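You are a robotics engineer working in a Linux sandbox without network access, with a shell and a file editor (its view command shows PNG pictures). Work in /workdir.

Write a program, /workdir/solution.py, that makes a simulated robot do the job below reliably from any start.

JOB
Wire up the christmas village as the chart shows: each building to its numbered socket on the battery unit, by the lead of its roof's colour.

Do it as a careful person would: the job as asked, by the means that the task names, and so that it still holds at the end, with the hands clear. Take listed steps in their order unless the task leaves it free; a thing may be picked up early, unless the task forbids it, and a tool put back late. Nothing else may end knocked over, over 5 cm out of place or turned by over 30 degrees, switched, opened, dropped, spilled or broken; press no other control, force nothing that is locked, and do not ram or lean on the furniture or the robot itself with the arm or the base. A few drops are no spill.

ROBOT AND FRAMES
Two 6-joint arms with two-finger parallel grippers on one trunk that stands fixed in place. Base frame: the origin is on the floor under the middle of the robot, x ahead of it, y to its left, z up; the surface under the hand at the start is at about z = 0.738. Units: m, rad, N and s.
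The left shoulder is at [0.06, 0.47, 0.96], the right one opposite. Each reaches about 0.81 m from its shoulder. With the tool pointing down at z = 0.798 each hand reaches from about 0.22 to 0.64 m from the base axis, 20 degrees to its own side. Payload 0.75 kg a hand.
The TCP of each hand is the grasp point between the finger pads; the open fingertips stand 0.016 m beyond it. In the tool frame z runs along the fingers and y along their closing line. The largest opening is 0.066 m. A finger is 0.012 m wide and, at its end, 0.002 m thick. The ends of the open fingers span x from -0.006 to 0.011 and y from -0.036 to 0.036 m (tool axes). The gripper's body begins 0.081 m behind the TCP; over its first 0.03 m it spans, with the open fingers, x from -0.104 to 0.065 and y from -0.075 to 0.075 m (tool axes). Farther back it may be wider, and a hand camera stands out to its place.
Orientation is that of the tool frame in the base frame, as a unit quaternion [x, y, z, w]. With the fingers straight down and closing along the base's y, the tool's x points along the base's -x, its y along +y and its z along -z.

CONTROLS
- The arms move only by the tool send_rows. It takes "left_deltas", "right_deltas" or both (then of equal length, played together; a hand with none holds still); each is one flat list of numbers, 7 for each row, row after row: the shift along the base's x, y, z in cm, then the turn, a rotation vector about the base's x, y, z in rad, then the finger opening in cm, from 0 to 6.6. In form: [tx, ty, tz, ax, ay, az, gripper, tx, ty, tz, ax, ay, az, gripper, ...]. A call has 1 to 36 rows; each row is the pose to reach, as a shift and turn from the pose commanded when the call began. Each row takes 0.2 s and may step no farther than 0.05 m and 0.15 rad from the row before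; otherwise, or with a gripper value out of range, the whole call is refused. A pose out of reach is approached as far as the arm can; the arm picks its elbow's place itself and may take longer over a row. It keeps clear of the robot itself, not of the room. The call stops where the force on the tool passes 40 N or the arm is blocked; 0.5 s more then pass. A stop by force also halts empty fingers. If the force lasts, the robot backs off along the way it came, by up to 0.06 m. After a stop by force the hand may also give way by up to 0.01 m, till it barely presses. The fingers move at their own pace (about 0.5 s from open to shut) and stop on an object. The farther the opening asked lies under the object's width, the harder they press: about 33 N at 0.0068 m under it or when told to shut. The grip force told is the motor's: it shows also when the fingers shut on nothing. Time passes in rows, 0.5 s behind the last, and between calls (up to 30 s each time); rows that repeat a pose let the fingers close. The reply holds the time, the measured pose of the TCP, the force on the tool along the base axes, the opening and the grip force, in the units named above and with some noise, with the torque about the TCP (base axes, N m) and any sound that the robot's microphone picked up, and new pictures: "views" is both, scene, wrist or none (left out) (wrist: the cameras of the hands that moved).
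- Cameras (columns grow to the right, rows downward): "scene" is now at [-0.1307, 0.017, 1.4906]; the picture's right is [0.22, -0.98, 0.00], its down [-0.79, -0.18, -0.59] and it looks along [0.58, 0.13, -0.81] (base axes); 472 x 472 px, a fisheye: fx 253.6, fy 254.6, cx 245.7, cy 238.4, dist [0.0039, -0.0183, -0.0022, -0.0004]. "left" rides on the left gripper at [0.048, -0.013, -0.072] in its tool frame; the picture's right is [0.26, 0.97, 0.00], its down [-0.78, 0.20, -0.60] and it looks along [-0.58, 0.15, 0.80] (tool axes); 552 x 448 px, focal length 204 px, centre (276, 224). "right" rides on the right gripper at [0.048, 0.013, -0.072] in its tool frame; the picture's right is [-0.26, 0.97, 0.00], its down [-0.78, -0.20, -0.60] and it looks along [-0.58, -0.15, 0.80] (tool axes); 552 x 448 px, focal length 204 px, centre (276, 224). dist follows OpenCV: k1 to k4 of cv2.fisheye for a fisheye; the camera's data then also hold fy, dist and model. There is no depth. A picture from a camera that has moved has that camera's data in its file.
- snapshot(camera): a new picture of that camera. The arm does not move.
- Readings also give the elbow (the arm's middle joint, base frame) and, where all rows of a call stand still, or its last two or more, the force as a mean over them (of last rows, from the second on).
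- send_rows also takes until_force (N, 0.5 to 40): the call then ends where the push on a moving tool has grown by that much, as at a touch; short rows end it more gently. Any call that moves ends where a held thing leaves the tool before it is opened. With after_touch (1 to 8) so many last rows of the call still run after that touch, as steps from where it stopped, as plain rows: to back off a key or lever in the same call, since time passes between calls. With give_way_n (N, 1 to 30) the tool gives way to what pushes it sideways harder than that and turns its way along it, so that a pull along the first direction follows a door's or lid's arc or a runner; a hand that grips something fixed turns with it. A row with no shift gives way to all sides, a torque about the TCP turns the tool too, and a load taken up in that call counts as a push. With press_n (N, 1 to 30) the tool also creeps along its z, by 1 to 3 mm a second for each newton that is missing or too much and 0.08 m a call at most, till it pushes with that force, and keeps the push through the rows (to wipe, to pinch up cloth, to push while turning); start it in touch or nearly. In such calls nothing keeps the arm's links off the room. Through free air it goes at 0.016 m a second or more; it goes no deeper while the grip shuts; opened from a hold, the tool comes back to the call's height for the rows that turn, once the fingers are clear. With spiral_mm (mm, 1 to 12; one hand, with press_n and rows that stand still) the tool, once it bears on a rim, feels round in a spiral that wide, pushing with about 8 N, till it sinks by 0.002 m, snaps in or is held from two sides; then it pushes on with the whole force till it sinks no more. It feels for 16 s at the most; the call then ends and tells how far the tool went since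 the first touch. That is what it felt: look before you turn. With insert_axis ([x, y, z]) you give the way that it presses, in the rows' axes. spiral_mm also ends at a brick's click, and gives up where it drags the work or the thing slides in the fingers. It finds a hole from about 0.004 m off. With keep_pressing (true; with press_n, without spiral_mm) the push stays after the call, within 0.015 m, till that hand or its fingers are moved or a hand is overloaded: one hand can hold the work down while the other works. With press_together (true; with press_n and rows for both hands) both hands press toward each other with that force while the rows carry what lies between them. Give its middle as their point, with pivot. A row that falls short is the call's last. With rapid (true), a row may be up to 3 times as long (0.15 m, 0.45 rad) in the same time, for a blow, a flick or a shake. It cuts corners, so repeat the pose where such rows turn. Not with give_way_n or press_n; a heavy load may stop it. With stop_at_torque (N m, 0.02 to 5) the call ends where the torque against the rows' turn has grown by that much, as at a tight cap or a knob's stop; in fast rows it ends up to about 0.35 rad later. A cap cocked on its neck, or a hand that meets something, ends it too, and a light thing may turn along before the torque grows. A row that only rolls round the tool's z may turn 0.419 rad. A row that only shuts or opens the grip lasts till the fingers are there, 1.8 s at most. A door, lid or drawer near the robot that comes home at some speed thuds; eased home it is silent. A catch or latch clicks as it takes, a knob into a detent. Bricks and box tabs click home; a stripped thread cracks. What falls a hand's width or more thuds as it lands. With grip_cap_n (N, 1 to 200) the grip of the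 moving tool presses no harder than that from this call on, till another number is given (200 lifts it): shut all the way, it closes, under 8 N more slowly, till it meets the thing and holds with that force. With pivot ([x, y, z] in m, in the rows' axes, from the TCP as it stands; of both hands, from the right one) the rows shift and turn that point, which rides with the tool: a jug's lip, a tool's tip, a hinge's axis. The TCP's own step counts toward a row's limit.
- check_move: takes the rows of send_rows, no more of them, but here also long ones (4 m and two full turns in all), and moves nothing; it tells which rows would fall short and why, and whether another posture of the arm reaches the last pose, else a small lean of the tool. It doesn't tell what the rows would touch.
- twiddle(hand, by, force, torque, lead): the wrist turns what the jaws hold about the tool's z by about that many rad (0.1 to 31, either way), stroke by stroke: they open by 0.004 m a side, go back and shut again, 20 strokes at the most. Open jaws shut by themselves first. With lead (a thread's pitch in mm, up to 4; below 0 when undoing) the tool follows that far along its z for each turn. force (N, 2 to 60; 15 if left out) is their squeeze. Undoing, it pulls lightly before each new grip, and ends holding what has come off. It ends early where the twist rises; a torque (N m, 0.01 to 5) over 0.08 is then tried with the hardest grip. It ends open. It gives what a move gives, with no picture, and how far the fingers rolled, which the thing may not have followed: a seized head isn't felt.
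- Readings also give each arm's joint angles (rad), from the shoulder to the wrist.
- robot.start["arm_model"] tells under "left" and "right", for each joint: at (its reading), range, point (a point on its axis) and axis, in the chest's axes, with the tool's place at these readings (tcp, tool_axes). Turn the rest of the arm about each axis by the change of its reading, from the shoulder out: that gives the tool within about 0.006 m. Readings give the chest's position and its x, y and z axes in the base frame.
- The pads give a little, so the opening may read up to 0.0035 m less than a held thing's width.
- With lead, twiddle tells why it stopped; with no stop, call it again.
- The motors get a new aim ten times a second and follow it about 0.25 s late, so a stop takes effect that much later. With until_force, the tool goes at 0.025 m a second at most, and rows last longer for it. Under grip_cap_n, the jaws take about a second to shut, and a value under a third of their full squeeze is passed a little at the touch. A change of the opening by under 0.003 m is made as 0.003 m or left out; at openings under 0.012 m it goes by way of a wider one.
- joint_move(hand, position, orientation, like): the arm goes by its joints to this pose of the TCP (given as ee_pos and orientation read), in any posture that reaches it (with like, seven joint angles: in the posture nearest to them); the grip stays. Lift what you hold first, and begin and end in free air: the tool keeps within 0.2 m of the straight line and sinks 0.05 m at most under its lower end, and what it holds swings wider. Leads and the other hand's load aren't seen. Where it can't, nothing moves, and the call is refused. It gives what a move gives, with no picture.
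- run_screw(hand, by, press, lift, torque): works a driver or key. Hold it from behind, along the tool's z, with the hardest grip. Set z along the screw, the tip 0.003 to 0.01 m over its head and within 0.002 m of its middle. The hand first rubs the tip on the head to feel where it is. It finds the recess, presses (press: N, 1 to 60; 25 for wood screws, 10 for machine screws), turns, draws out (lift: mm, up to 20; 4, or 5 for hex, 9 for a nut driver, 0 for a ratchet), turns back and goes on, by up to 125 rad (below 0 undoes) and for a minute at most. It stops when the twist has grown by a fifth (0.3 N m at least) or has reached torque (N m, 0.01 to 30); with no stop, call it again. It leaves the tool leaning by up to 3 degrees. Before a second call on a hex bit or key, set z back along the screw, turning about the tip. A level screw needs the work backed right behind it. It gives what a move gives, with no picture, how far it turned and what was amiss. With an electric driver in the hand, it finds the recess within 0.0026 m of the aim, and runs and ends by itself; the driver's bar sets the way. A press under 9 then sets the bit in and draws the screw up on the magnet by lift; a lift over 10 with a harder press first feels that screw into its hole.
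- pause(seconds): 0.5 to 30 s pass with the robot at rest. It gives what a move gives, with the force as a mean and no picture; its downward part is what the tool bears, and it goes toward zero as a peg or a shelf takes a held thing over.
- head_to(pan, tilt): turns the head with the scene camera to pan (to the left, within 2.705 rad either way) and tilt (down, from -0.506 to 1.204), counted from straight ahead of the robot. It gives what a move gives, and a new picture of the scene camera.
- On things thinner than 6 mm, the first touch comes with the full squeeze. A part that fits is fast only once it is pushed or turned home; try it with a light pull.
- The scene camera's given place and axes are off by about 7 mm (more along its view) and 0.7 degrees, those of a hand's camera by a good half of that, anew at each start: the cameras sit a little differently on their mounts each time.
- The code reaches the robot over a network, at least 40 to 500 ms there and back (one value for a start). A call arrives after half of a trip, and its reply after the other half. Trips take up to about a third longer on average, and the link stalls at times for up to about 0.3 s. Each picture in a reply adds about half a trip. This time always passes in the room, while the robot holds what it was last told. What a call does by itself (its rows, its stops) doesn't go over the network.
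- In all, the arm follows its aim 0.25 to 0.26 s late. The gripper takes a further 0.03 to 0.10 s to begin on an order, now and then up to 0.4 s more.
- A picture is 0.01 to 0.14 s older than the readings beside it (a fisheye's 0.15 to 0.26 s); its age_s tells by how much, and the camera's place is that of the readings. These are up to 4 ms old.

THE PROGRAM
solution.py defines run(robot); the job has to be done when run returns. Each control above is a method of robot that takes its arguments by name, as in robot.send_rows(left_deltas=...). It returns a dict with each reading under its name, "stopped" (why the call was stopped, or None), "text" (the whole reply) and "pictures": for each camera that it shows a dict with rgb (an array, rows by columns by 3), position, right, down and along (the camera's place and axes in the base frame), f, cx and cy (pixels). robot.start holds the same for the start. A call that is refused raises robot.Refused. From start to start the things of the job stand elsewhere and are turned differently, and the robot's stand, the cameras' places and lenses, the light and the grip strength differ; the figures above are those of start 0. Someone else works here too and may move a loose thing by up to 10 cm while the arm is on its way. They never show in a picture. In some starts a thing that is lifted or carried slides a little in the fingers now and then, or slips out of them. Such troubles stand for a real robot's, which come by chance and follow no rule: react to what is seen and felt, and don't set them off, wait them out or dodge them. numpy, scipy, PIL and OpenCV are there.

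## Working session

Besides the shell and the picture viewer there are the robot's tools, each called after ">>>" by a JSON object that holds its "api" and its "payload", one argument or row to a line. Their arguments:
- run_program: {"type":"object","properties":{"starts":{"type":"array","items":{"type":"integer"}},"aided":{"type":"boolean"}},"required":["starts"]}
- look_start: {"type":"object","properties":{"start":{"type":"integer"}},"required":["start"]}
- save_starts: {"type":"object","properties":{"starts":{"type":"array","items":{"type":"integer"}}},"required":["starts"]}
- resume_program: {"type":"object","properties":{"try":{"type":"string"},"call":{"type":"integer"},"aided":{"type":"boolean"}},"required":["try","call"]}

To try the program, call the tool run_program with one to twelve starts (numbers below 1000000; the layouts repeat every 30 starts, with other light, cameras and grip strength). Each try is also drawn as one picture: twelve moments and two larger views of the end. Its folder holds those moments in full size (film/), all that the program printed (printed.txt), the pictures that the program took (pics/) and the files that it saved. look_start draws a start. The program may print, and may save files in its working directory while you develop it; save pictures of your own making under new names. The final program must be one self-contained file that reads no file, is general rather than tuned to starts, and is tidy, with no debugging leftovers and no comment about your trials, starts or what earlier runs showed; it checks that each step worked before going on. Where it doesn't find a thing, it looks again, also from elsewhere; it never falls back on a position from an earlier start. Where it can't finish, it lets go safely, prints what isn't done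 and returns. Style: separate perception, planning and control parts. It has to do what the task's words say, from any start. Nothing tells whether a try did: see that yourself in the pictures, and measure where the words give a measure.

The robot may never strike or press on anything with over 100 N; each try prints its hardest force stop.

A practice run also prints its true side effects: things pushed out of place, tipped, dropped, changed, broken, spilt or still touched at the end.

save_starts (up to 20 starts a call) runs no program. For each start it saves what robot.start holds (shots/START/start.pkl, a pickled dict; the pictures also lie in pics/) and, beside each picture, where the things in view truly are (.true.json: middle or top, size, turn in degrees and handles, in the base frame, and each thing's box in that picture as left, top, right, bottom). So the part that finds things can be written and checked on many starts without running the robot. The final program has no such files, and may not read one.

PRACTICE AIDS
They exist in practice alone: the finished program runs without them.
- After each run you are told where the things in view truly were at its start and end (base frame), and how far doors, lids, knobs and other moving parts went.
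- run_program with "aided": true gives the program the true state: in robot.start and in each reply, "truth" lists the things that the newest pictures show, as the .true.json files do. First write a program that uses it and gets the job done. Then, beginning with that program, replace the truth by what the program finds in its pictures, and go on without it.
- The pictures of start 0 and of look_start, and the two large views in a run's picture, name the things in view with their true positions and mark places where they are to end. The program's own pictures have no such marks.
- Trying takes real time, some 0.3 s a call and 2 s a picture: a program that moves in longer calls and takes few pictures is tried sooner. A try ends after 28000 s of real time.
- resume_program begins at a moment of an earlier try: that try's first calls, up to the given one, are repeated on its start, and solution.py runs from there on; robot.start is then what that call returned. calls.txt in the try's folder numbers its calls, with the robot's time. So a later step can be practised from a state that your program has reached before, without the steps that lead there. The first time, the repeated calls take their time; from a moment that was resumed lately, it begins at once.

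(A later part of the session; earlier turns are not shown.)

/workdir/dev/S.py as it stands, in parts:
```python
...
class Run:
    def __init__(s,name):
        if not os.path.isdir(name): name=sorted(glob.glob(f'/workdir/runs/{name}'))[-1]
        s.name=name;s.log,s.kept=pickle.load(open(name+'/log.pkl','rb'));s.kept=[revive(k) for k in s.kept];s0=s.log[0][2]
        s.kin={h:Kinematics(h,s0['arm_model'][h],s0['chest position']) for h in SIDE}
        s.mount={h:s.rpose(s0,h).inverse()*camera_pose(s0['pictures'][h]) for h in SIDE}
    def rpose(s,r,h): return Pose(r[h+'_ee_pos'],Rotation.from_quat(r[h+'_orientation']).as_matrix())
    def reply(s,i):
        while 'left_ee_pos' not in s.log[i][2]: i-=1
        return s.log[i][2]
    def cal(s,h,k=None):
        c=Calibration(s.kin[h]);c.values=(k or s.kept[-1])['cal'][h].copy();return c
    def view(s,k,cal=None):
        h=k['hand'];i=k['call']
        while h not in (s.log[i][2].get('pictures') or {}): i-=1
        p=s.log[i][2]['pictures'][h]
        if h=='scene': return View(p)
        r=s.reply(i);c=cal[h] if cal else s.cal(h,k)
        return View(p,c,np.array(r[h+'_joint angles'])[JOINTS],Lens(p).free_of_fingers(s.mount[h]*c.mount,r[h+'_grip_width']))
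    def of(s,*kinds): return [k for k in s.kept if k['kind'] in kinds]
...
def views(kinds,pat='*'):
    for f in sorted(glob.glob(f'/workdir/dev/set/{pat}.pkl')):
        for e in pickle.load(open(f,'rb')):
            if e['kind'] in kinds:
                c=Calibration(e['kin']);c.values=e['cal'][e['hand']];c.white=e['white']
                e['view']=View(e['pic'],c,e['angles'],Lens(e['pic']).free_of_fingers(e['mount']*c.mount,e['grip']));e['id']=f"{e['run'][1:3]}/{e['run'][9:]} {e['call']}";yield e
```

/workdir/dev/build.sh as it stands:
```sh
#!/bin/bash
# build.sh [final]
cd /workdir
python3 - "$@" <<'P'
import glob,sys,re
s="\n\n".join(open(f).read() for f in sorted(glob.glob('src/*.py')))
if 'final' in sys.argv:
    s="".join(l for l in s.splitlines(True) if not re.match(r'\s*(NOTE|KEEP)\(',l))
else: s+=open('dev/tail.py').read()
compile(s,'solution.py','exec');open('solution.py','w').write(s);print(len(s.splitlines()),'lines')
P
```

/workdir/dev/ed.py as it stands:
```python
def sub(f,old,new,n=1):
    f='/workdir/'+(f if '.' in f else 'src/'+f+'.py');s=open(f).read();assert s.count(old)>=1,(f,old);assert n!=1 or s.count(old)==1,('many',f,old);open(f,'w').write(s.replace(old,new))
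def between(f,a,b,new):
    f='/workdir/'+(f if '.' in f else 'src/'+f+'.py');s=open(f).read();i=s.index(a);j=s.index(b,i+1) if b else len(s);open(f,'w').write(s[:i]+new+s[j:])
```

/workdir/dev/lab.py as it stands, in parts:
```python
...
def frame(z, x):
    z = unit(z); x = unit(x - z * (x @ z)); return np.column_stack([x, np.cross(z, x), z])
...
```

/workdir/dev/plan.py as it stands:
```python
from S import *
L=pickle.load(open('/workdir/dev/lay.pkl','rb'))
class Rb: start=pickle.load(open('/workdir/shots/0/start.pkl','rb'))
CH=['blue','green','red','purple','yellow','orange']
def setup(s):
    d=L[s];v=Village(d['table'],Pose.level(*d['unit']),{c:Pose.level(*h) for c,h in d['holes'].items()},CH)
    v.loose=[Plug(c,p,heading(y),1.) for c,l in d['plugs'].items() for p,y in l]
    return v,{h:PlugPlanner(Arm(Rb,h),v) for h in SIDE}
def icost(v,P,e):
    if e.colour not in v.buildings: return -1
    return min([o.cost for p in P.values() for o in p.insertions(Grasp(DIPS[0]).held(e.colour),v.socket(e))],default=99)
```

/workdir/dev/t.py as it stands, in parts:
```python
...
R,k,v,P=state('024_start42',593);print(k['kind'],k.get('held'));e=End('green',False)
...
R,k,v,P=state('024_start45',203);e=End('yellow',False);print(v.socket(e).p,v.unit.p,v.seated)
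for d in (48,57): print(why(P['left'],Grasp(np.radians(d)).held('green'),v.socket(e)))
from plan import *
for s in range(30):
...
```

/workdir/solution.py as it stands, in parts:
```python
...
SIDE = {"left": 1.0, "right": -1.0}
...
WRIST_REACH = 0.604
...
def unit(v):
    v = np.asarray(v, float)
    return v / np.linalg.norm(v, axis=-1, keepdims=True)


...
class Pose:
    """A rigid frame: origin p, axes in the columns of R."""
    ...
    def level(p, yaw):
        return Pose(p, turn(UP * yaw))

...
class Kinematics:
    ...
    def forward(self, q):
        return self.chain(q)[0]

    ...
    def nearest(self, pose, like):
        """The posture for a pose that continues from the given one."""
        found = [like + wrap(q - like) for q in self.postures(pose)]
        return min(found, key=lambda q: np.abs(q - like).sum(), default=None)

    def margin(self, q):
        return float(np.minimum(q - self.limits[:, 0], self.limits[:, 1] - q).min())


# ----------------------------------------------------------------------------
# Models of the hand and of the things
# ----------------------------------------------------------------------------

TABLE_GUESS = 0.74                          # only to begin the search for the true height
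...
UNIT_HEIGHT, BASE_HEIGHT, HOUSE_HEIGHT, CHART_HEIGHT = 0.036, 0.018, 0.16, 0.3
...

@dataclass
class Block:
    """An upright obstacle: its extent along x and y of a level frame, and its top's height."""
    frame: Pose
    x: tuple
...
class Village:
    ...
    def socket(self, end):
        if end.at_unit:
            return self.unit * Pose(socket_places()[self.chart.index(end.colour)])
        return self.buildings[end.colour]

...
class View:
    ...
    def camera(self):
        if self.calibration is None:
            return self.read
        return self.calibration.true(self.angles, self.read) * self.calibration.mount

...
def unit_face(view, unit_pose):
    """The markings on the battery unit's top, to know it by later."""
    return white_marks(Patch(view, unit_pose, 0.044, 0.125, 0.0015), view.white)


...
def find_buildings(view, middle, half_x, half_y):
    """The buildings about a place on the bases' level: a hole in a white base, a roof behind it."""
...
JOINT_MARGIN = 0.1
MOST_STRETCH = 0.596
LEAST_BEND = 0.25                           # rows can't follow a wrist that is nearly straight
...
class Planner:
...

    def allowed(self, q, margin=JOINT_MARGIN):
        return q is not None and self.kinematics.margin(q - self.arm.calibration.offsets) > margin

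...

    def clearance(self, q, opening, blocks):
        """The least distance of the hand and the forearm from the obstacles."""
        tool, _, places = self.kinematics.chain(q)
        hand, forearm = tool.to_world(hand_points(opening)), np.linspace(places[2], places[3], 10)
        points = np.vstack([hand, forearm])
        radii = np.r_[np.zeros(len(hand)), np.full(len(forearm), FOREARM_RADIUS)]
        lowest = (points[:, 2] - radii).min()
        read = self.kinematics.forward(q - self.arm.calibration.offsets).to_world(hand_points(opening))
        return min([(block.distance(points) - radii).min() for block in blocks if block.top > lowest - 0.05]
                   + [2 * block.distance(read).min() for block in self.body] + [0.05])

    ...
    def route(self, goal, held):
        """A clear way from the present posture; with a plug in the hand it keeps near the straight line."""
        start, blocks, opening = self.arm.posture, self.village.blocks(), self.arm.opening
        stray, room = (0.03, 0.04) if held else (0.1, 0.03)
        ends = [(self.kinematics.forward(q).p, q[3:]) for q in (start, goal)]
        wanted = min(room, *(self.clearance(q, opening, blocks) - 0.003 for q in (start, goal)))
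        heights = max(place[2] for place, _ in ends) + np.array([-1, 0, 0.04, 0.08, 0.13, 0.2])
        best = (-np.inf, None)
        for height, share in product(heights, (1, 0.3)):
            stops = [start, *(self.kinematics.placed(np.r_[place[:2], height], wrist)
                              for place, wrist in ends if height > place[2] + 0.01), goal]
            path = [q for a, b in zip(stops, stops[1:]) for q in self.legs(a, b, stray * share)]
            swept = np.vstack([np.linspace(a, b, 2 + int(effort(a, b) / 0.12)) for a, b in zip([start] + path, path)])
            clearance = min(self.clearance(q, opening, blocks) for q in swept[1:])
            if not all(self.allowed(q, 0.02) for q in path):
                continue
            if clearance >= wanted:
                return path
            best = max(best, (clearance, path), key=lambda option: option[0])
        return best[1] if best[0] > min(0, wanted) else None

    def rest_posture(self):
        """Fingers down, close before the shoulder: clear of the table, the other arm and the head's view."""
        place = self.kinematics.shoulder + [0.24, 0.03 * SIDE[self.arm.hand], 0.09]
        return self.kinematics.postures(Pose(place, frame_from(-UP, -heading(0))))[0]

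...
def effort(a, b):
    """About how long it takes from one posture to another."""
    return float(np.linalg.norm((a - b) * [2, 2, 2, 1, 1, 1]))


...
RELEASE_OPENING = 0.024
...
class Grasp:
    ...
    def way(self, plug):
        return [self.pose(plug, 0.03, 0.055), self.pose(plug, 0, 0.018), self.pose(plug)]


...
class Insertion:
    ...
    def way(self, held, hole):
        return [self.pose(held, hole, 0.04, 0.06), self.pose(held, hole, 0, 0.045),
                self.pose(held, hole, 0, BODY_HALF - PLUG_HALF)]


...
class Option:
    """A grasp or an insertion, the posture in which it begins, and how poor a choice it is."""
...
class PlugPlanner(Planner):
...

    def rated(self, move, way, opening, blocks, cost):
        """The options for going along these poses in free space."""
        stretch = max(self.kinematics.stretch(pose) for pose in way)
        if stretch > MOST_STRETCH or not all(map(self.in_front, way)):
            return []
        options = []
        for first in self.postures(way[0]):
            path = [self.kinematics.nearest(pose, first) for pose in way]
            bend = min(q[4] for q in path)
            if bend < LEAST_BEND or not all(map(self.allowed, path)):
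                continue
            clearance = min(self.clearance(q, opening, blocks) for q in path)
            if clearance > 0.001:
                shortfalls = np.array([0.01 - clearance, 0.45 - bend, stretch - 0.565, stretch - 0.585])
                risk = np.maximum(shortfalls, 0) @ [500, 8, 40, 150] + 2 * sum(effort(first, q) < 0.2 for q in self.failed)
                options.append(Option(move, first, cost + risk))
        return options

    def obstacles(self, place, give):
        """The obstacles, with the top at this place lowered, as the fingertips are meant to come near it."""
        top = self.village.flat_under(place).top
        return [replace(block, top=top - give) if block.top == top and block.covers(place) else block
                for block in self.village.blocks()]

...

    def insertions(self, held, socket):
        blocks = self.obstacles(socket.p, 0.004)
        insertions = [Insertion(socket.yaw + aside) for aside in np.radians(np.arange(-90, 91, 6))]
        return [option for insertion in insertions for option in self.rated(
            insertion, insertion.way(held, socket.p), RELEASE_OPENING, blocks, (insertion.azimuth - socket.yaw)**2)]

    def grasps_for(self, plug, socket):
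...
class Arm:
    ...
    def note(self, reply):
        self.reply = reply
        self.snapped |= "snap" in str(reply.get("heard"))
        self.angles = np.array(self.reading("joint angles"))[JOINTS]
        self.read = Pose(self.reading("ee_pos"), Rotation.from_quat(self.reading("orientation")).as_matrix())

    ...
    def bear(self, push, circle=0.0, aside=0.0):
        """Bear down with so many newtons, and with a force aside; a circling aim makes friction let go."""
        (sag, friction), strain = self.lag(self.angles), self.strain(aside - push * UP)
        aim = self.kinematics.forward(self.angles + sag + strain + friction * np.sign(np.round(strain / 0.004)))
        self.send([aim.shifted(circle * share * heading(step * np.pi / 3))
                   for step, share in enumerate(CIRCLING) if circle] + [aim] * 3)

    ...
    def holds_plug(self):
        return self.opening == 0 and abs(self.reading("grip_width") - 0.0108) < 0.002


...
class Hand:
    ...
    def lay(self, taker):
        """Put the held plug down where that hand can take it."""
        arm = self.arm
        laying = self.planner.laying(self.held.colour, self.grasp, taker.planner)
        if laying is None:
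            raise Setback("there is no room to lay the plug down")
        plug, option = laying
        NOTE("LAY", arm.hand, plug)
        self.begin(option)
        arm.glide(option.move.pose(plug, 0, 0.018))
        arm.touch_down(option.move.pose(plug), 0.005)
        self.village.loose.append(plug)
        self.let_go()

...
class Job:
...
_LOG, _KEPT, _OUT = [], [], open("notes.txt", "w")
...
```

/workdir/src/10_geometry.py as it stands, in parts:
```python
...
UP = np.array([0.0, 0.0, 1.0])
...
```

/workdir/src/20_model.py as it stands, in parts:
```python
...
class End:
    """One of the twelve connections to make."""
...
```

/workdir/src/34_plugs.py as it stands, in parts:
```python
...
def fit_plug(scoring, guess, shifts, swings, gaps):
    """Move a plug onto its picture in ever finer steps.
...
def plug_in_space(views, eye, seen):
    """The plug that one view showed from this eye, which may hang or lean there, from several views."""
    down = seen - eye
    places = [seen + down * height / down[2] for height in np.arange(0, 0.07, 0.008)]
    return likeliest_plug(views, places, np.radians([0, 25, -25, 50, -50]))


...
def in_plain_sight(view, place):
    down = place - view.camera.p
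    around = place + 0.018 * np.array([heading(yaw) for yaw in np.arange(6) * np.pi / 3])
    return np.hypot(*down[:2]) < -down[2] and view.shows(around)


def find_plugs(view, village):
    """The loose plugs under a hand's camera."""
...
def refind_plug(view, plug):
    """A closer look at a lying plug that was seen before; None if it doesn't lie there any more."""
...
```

```bash
cd /workdir/dev && cat > e.py <<'E'
from ed import *
sub('dev/plan.py',"Pose.level(*d['unit']),","Pose.level(*d['unit']),None,")
between('42_grasps','    def rated','    def obstacles','''    def rated(self, move, way, opening, blocks, cost, tightest=1.0):
        """The options for going along these poses in free space."""
        stretch = max(self.kinematics.stretch(pose) for pose in way)
        if stretch > WRIST_REACH - 0.003 or not all(map(self.in_front, way)):
            return []
        first = self.kinematics.postures(way[0])[0]
        path = [self.kinematics.nearest(pose, first) for pose in way]
        room = np.array([AMPLE[0], stretch, min(q[4] for q in path), min(map(self.margin, path))])
        if ((AMPLE - room) / (AMPLE - SCANT)).max() < tightest:
            room[0] = min(self.clearance(q, opening, blocks) for q in path)
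        tightness = np.maximum((AMPLE - room) / (AMPLE - SCANT), 0)
        risk = tightness @ RISKS + 2 * sum(effort(first, q) < 0.2 for q in self.failed)
        return [Option(move, first, cost + risk)] if tightness.max() < tightest else []

''')
sub('42_grasps','''

@dataclass
class Grasp:''','''
# The room for a move: clearance from obstacles, stretch of the arm, bend of the wrist, margin of the joints.
AMPLE, SCANT = np.array([0.01, 0.568, 0.45, 0.12]), np.array([0.001, MOST_STRETCH, LEAST_BEND, 0.06])
RISKS = np.array([4.5, 2.5, 1.6, 3.5])


@dataclass
class Grasp:''')
sub('42_grasps','def insertions(self, held, socket):','def insertions(self, held, socket, tightest=1.0):')
sub('42_grasps','''            insertion, insertion.way(held, socket.p), RELEASE_OPENING, blocks, (insertion.azimuth - socket.yaw)**2)]''','''            insertion, insertion.way(held, socket.p), RELEASE_OPENING, blocks,
            (insertion.azimuth - socket.yaw)**2, tightest)]''')
sub('42_grasps','np.arange(-90, 91, 6)','np.arange(-88, 89, 4)')
between('40_planning','    def allowed','    def clearance','''    def margin(self, q):
        return self.kinematics.margin(q - self.arm.calibration.offsets)

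    def postures(self, pose, any_bend=False):
        return [q for q in self.kinematics.postures(pose) if self.margin(q) > JOINT_MARGIN
                and (any_bend or q[4] > LEAST_BEND) and self.kinematics.stretch(pose) < MOST_STRETCH]

''')
sub('40_planning','if not all(self.allowed(q, 0.02) for q in path):','if min(map(self.margin, path)) < 0.02:')
sub('55_handling','self.village.loose.append(plug)','self.village.loose.insert(0, plug)')
sub('50_control','''        aim = self.kinematics.forward(self.angles + sag + strain + friction * np.sign(np.round(strain / 0.004)))
''','''        eased = self.angles + sag + friction * np.sign(np.round(strain / 0.004))
        share = next((share for share in np.arange(1, 0, -0.05) if self.kinematics.margin(eased + share * strain) > 0.005), 0)
        aim = self.kinematics.forward(eased + share * strain)
''')
E
python3 e.py; python3 - <<'E'
s=open('t.py').read();open('t.py','w').write(s[s.index('from plan import'):]+"\nprint(P['left'].kinematics.limits)")
E
python3 t.py
cat > resume.py <<'E'
"""resume.py RUN CALL 'code': build a solution.py that restores the state at that call and runs the code (job, village, hands, survey, k=last kept)"""
from S import *
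import base64,zlib
R=Run(sys.argv[1]);call=int(sys.argv[2]);raw=pickle.load(open(R.name+'/log.pkl','rb'))[1]
ks=[k for k in raw if k['call']<=call];k=ks[-1];k0=R.of('leads')[0];cal={x:R.cal(x,k0) for x in SIDE};v0=k0['village']
for h in SIDE: cal[h].white=np.median([s.white for q in R.of('houses') if q['hand']==h and q['call']<k0['call'] for v in [R.view(q,cal)] for s in find_buildings(v,np.r_[v0.unit.p[0]+.15,v.camera.p[1],v0.table+BASE_HEIGHT],.15,.3) if np.linalg.norm(s.frame.p-v.camera.p)<.45],0)
face=np.median([unit_face(R.view(c,cal),v0.unit) for c in R.of('cal')],0).astype(np.float16)
held=[q for q in ks if q['kind']=='held']
s0={a:b for a,b in R.log[0][2].items() if a not in('truth','text','pictures')};s0['pictures']={h:dict(p,rgb=np.zeros_like(p['rgb'])) for h,p in R.log[0][2]['pictures'].items()}
op={h:next((kw[h+'_deltas'][-1]/100 for n,kw,r in R.log[call::-1] if h+'_deltas' in kw),.066) for h in SIDE}
st=dict(k=k,white={h:cal[h].white for h in SIDE},face=face,held=held[-1] if held else None,s0=s0,now={a:b for a,b in R.reply(call).items() if a not in('pictures','text')},aim=R.log[call+1][2]['_aim'],op=op)
os.system('./build.sh')
open('/workdir/solution.py','a').write(f'''
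import base64, zlib
def _revive(x):
    if isinstance(x,dict):
        d={{k:_revive(v) for k,v in x.items() if k!='__class__'}}
        if '__class__' in x:
            o=object.__new__(globals()[x['__class__']]);o.__dict__.update(d);return o
        return d
    return type(x)(_revive(v) for v in x) if isinstance(x,(list,tuple)) else x
def _run(robot):
    st=_revive(pickle.loads(zlib.decompress(base64.b64decode("{base64.b64encode(zlib.compress(pickle.dumps(st))).decode()}"))))
    robot.start=st['s0'];_LOG[0]=('start',{{}},st['s0']);job=Job(robot);k=st['k'];village,hands,survey=job.village,job.hands,job.survey
    village.__dict__.update(vars(k['village']));village.seated=set(village.seated);village.unsnapped=set(village.unsnapped);village.face=st['face'].astype(float)
    for h,hand in hands.items():
        a=hand.arm;a.note(st['now']);a.snapped=False;a.calibration.values=k['cal'][h];a.calibration.white=st['white'][h];a.aim=Pose(*st['aim'][h]);a.opening=st['op'][h]
        hand.parked=effort(a.posture,hand.planner.rest_posture())<.15
        if a.holds_plug(): hand.held=st['held']['held'];hand.grasp=Grasp(np.arctan2(*abs(hand.held.axis[[0,2]])),0,int(np.sign(hand.held.axis[2])));busy=hand
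'''+''.join('    '+l+'\n' for l in sys.argv[3].split('\n')))
E
python3 resume.py 024_start43 189 "ins=Insertion(yaw_of(k['pose'].R[:,2]))
busy.seat(ins,k['hole']);busy.let_go();v=busy.arm.look();NOTE(plug_stands_in(v,k['hole'],k['held'].colour))"
```

```text
2 ['greenB inf/1.5']
4 ['yellowU 2.5/0.0']
7 ['yellowB inf/1.5']
2076 linesTraceback (most recent call last):
  File "/workdir/dev/t.py", line 3, in <module>
    v,P=setup(s);out=[]
        ~~~~~^^^
  File "/workdir/dev/plan.py", line 6, in setup
    d=L[s];v=Village(d['table'],Pose.level(*d['unit']),None,{c:Pose.level(*h) for c,h in d['holes'].items()},CH)
      ~^^^
KeyError: 13
```

>>> {"api": "resume_program", "payload": {
  "try": "024_start43",
  "call": 189,
  "aided": true
}}

```text
start 43: the program ran to its end; ended at 343 s after 11 calls; force stops 0; side effects: none; picture: runs/025_start43/film.png
truly, at the start (base frame, m): red lead middle [0.355, 0.493, 0.737]; red plug middle [0.348, 0.333, 0.74], turned -176.0 degrees; red plug middle [0.385, 0.339, 0.74], turned -174.0 degrees; blue lead middle [0.376, 0.398, 0.736]; blue plug middle [0.373, 0.254, 0.74], turned -174.0 degrees; blue plug middle [0.411, 0.258, 0.74], turned -174.0 degrees; yellow lead middle [0.473, 0.428, 0.736]; yellow plug middle [0.478, 0.283, 0.74], turned -171.0 degrees; yellow plug middle [0.514, 0.289, 0.74], turned -171.0 degrees; green lead middle [0.36, -0.228, 0.736]; green plug middle [0.356, -0.084, 0.74], turned -6.0 degrees; green plug middle [0.393, -0.088, 0.74], turned -6.0 degrees; orange lead middle [0.41, -0.086, 0.736]; orange plug middle [0.335, 0.036, 0.74], turned -10.0 degrees; orange plug middle [0.372, 0.03, 0.74], turned -10.0 degrees; purple lead middle [0.546, -0.25, 0.736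]
truly, at the end (base frame, m): red lead middle [0.355, 0.493, 0.737]; red plug middle [0.348, 0.333, 0.74], turned -176.0 degrees; red plug middle [0.385, 0.339, 0.74], turned -174.0 degrees; blue lead middle [0.376, 0.398, 0.736]; blue plug middle [0.373, 0.254, 0.74], turned -174.0 degrees; blue plug middle [0.411, 0.258, 0.74], turned -174.0 degrees; yellow lead middle [0.473, 0.428, 0.736]; yellow plug middle [0.478, 0.283, 0.74], turned -171.0 degrees; yellow plug middle [0.514, 0.289, 0.74], turned -171.0 degrees; green lead middle [0.36, -0.228, 0.736]; orange lead middle [0.41, -0.086, 0.736]; purple lead middle [0.555, -0.124, 0.788]; purple plug middle [0.625, -0.276, 0.766], turned 66.0 degrees; purple plug middle [0.497, 0.075, 0.785], turned 122.0 degrees; battery unit middle [0.489, 0.093, 0.752], turned -74.0 degrees; model school middle [0.651, 0.069, 0.789], turned -85.0 degrees
```

```bash
cd /workdir/dev && cat $(ls -d ../runs/* | tail -1)/notes.txt; python3 resume.py 024_start43 200 "ins=Insertion(yaw_of(k['pose'].R[:,2]))
p=busy.push;busy.push=lambda d:d>.01 and p(d)
busy.seat(ins,k['hole']);busy.let_go();v=busy.arm.look();NOTE(plug_stands_in(v,k['hole'],k['held'].colour))"
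```

```text
[1 330.1]   press 5 [-0.  -0.2  0. ] [-0.16, -0.33, 9.21] [0] 0.01
[2 331.3]   press 8 [-0.1 -0.1 -0.4] [-0.11, 0.44, 11.02] [1] 0.01
[3 332.4]   press 11 [-0.3  0.3 -1.4] [0.19, 0.11, 15.06] [1] 0.01
[4 333.6]   press 14 [-0.4  0.  -1.9] [2.29, 3.96, 16.45] [1] 0.01
[5 334.8]   press 17 [-0.5  0.1 -2. ] [1.27, 2.02, 18.5] [1] 0.01
[6 335.9]   press 20 [-1.3 -0.2 -6.1] [2.45, 5.33, 18.09] [4] 0.01
[7 337.3]   HOME True 20 [-1.8 -0.6 -6. ] [3]
[10 342.4]   glide [-32.7 -16.8  58.9] [-0.2 -0.1 -0.5] [2.53, 3.87, -1.32] 
[11 None] True
[11 None] real 18 cpu 0
2076 lines
```

>>> {"api": "resume_program", "payload": {
  "try": "024_start43",
  "call": 200,
  "aided": true
}}

```text
start 43: the program ran to its end; ended at 371 s after 16 calls; force stops 0; side effects: none; picture: runs/026_start43/film.png
truly, at the start (base frame, m): red lead middle [0.355, 0.493, 0.737]; red plug middle [0.348, 0.333, 0.74], turned -176.0 degrees; red plug middle [0.385, 0.339, 0.74], turned -174.0 degrees; blue lead middle [0.376, 0.398, 0.736]; blue plug middle [0.373, 0.254, 0.74], turned -174.0 degrees; blue plug middle [0.411, 0.258, 0.74], turned -174.0 degrees; yellow lead middle [0.473, 0.428, 0.736]; yellow plug middle [0.478, 0.283, 0.74], turned -171.0 degrees; yellow plug middle [0.514, 0.289, 0.74], turned -171.0 degrees; green lead middle [0.36, -0.228, 0.736]; green plug middle [0.356, -0.084, 0.74], turned -6.0 degrees; green plug middle [0.393, -0.088, 0.74], turned -6.0 degrees; orange lead middle [0.41, -0.086, 0.736]; orange plug middle [0.335, 0.036, 0.74], turned -10.0 degrees; orange plug middle [0.372, 0.03, 0.74], turned -10.0 degrees; purple lead middle [0.546, -0.25, 0.736]
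truly, at the end (base frame, m): red lead middle [0.355, 0.493, 0.737]; red plug middle [0.348, 0.333, 0.74], turned -176.0 degrees; red plug middle [0.385, 0.339, 0.74], turned -174.0 degrees; blue lead middle [0.376, 0.398, 0.736]; blue plug middle [0.373, 0.254, 0.74], turned -174.0 degrees; blue plug middle [0.411, 0.258, 0.74], turned -174.0 degrees; yellow lead middle [0.473, 0.428, 0.736]; yellow plug middle [0.478, 0.283, 0.74], turned -171.0 degrees; yellow plug middle [0.514, 0.289, 0.74], turned -171.0 degrees; green lead middle [0.36, -0.228, 0.736]; orange lead middle [0.41, -0.086, 0.736]; purple lead middle [0.556, -0.125, 0.788]; purple plug middle [0.498, 0.075, 0.785], turned 123.0 degrees; battery unit middle [0.489, 0.093, 0.752], turned -74.0 degrees; model school middle [0.651, 0.069, 0.789], turned -85.0 degrees; model cottage middle [0.667, 0.201, 0.783], turned -82.0 degrees
```

```bash
cd /workdir/dev && cat $(ls -d ../runs/* | tail -1)/notes.txt
```

```text
[2 354.9]   glide [ 3.1  1.5 34.3] [-0.3  0.3  1.3] [0.53, 0.95, -1.31] 
[3 356.1]   glide [ 0.3 -0.3 -1.3] [-1.2 -1.5 -3.6] [0.16, 0.66, 0.2] 
[4 357.4]   SHOULDER 0.0052
[6 358.7]   press 5 [-0.1  0.2 -0.1] [0.84, 0.85, 8.0] [3] 0.0052
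[7 359.9]   press 8 [ 0.1  0.1 -0.2] [-0.78, 1.9, 10.81] [3] 0.0052
[8 361.1]   press 11 [-0.1  0.1 -0.2] [0.42, 1.54, 14.02] [3] 0.0052
[9 362.2]   press 14 [-0.   0.  -0.4] [-0.36, 0.57, 18.12] [4] 0.0052
[10 363.4]   press 17 [-0.   0.  -0.5] [-0.46, 0.81, 19.54] [4] 0.0052
[11 364.6]   press 20 [-0.3 -0.6 -2.2] [0.15, 1.44, 20.85] [5] 0.0052
[12 365.9]   HOME True 20 [-0.7 -0.4 -1.7] [4]
[15 370.6]   glide [-33.2 -15.8  58.9] [0.2 1.3 2. ] [2.43, 4.15, -0.7] 
[16 None] True
[16 None] real 34 cpu 0
```

```bash
cd /workdir/dev && cat > t.py <<'E'
from S import *
E=[e for e in views(['leads'],'024_start42') if 420<e['call']<575]
t=[t for e in E for t in e['truth'] if t['name']=='red plug' and 40<t['tilt']<80][0];c=np.array(t['centre']);print(c.tolist(),t['tilt'])
V=[e for e in E if in_plain_sight(e['view'],c)];print([e['call'] for e in V])
for e in V:
    e['village'].seated={End(s.colour,s.at_unit) for s in e['village'].seated}
    for p in find_plugs(e['view'],e['village']):
        if p.colour=='red':
            t0=time.time();f=plug_in_space([v['view'] for v in V][:3],p.seen_from,p.middle);print(e['call'],round(p.score,2),np.round((p.middle-c)*1e3),'->',f.colour,round(f.score,2),np.round((f.middle-c)*1e3),f.axis,round(time.time()-t0,1))
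E
python3 t.py; ./build.sh
```

```text
[0.402, 0.114, 0.746] 62
[421, 427, 439, 501, 504, 507]
421 0.73 [ 8.  3. -8.] -> red 0.39 [4. 3. 6.] [-0.71 -0.28 -0.65] 0.9
427 0.13 [ 5.  2. -8.] -> red 0.47 [4. 3. 6.] [-0.71 -0.29 -0.64] 0.8
427 0.06 [71. 21. -8.] -> red 0.01 [70. 24. 16.] [0.64 0.13 0.76] 0.7
439 0.12 [ 3.  3. -8.] -> red 0.47 [ 5.  3. -0.] [-0.73 -0.32 -0.61] 0.8
439 0.06 [56. 21. -8.] -> yellow 0.0 [67. 20. 58.] [-0.9  -0.42  0.07] 0.7
501 0.05 [67. 25. 28.] -> red 0.0 [68. 25. 26.] [1.   0.08 0.  ] 0.7
501 0.93 [ 6.  2. -8.] -> red 0.51 [ 6.  3. -1.] [-0.76 -0.32 -0.56] 0.7
504 0.1 [ 6.  0. -8.] -> red 0.25 [5. 3. 2.] [-0.82 -0.33 -0.47] 0.7
507 0.53 [ 9.  4. -8.] -> red 0.29 [5. 3. 4.] [-0.78 -0.32 -0.53] 0.8
2076 lines
```

```bash
cd /workdir/dev && cat > t.py <<'E'
from S import *
D=[];prev=None
for e in views(['pick']):
    if prev and prev['run']==e['run'] and e['call']-prev['call']==2 and e['found'] is not None:
        p=refind_plug(e['view'],e['found'])
        T=[t for t in e['truth'] if p and 'plug' in t['name'] and np.linalg.norm((t['centre']-p.middle)[:2])<.016]
        if p:
            sc=partial(loose_plug_scores,[prev['view'],e['view']])
            f=fit_plug(sc,p,np.diag([.002,.002,.012]),np.array([.05*np.cross(UP,p.axis),.6*UP]),(.0014,.0011,.0009,.0008,.0008))
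            D.append([(f.middle-p.middle)[2]*1e3,np.degrees(np.arcsin(f.axis[2])),T[0]['tilt'] if T else -1,f.score,e['id']])
    prev=e
A=np.array([d[:4] for d in D]);L=A[A[:,2]>=88];print(len(A),len(L),np.percentile(L,[0,2,16,50,84,98,100],axis=0))
for d in D:
    if 0<=d[2]<86 or abs(d[1])>14 or abs(d[0])>7: print(d[4],np.array(d[:4]))
E
python3 t.py
```

```text
220 205 [[ -9.73 -14.53  88.     0.52]
 [ -6.34 -13.67  88.     0.57]
 [ -4.5    1.84  90.     0.67]
 [ -2.06   5.07  90.     0.74]
 [ -0.18   8.88  90.     0.82]
 [  1.88  14.09  90.     0.87]
 [  3.15  24.29  97.     0.9 ]]
22/30 1167 [ -2.47 -14.01  90.     0.61]
22/33 524 [  6.05 -10.67  60.     0.66]
24/37 291 [  3.21 -20.79  67.     0.65]
24/37 608 [-7.64  7.15 90.    0.76]
24/38 515 [-7.5 10.7 90.   0.7]
24/38 680 [ 2.73 15.99 97.    0.65]
24/39 390 [ 0.48 -0.98 84.    0.67]
24/40 602 [ -3.84 -14.39  90.     0.72]
24/41 606 [ -2.12 -14.53  90.     0.76]
24/43 534 [ -9.73 -13.93  90.     0.67]
24/43 563 [-0.52 18.52 90.    0.67]
24/43 651 [-6.42  5.29 83.    0.7 ]
24/43 762 [-0.59 14.88 88.    0.57]
24/43 1076 [-0.83  4.57 84.    0.84]
24/43 1111 [-0.99 14.25 90.    0.82]
24/43 1465 [ 2.43 24.29 90.    0.54]
24/44 271 [-0.3  -6.96 79.    0.69]
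```

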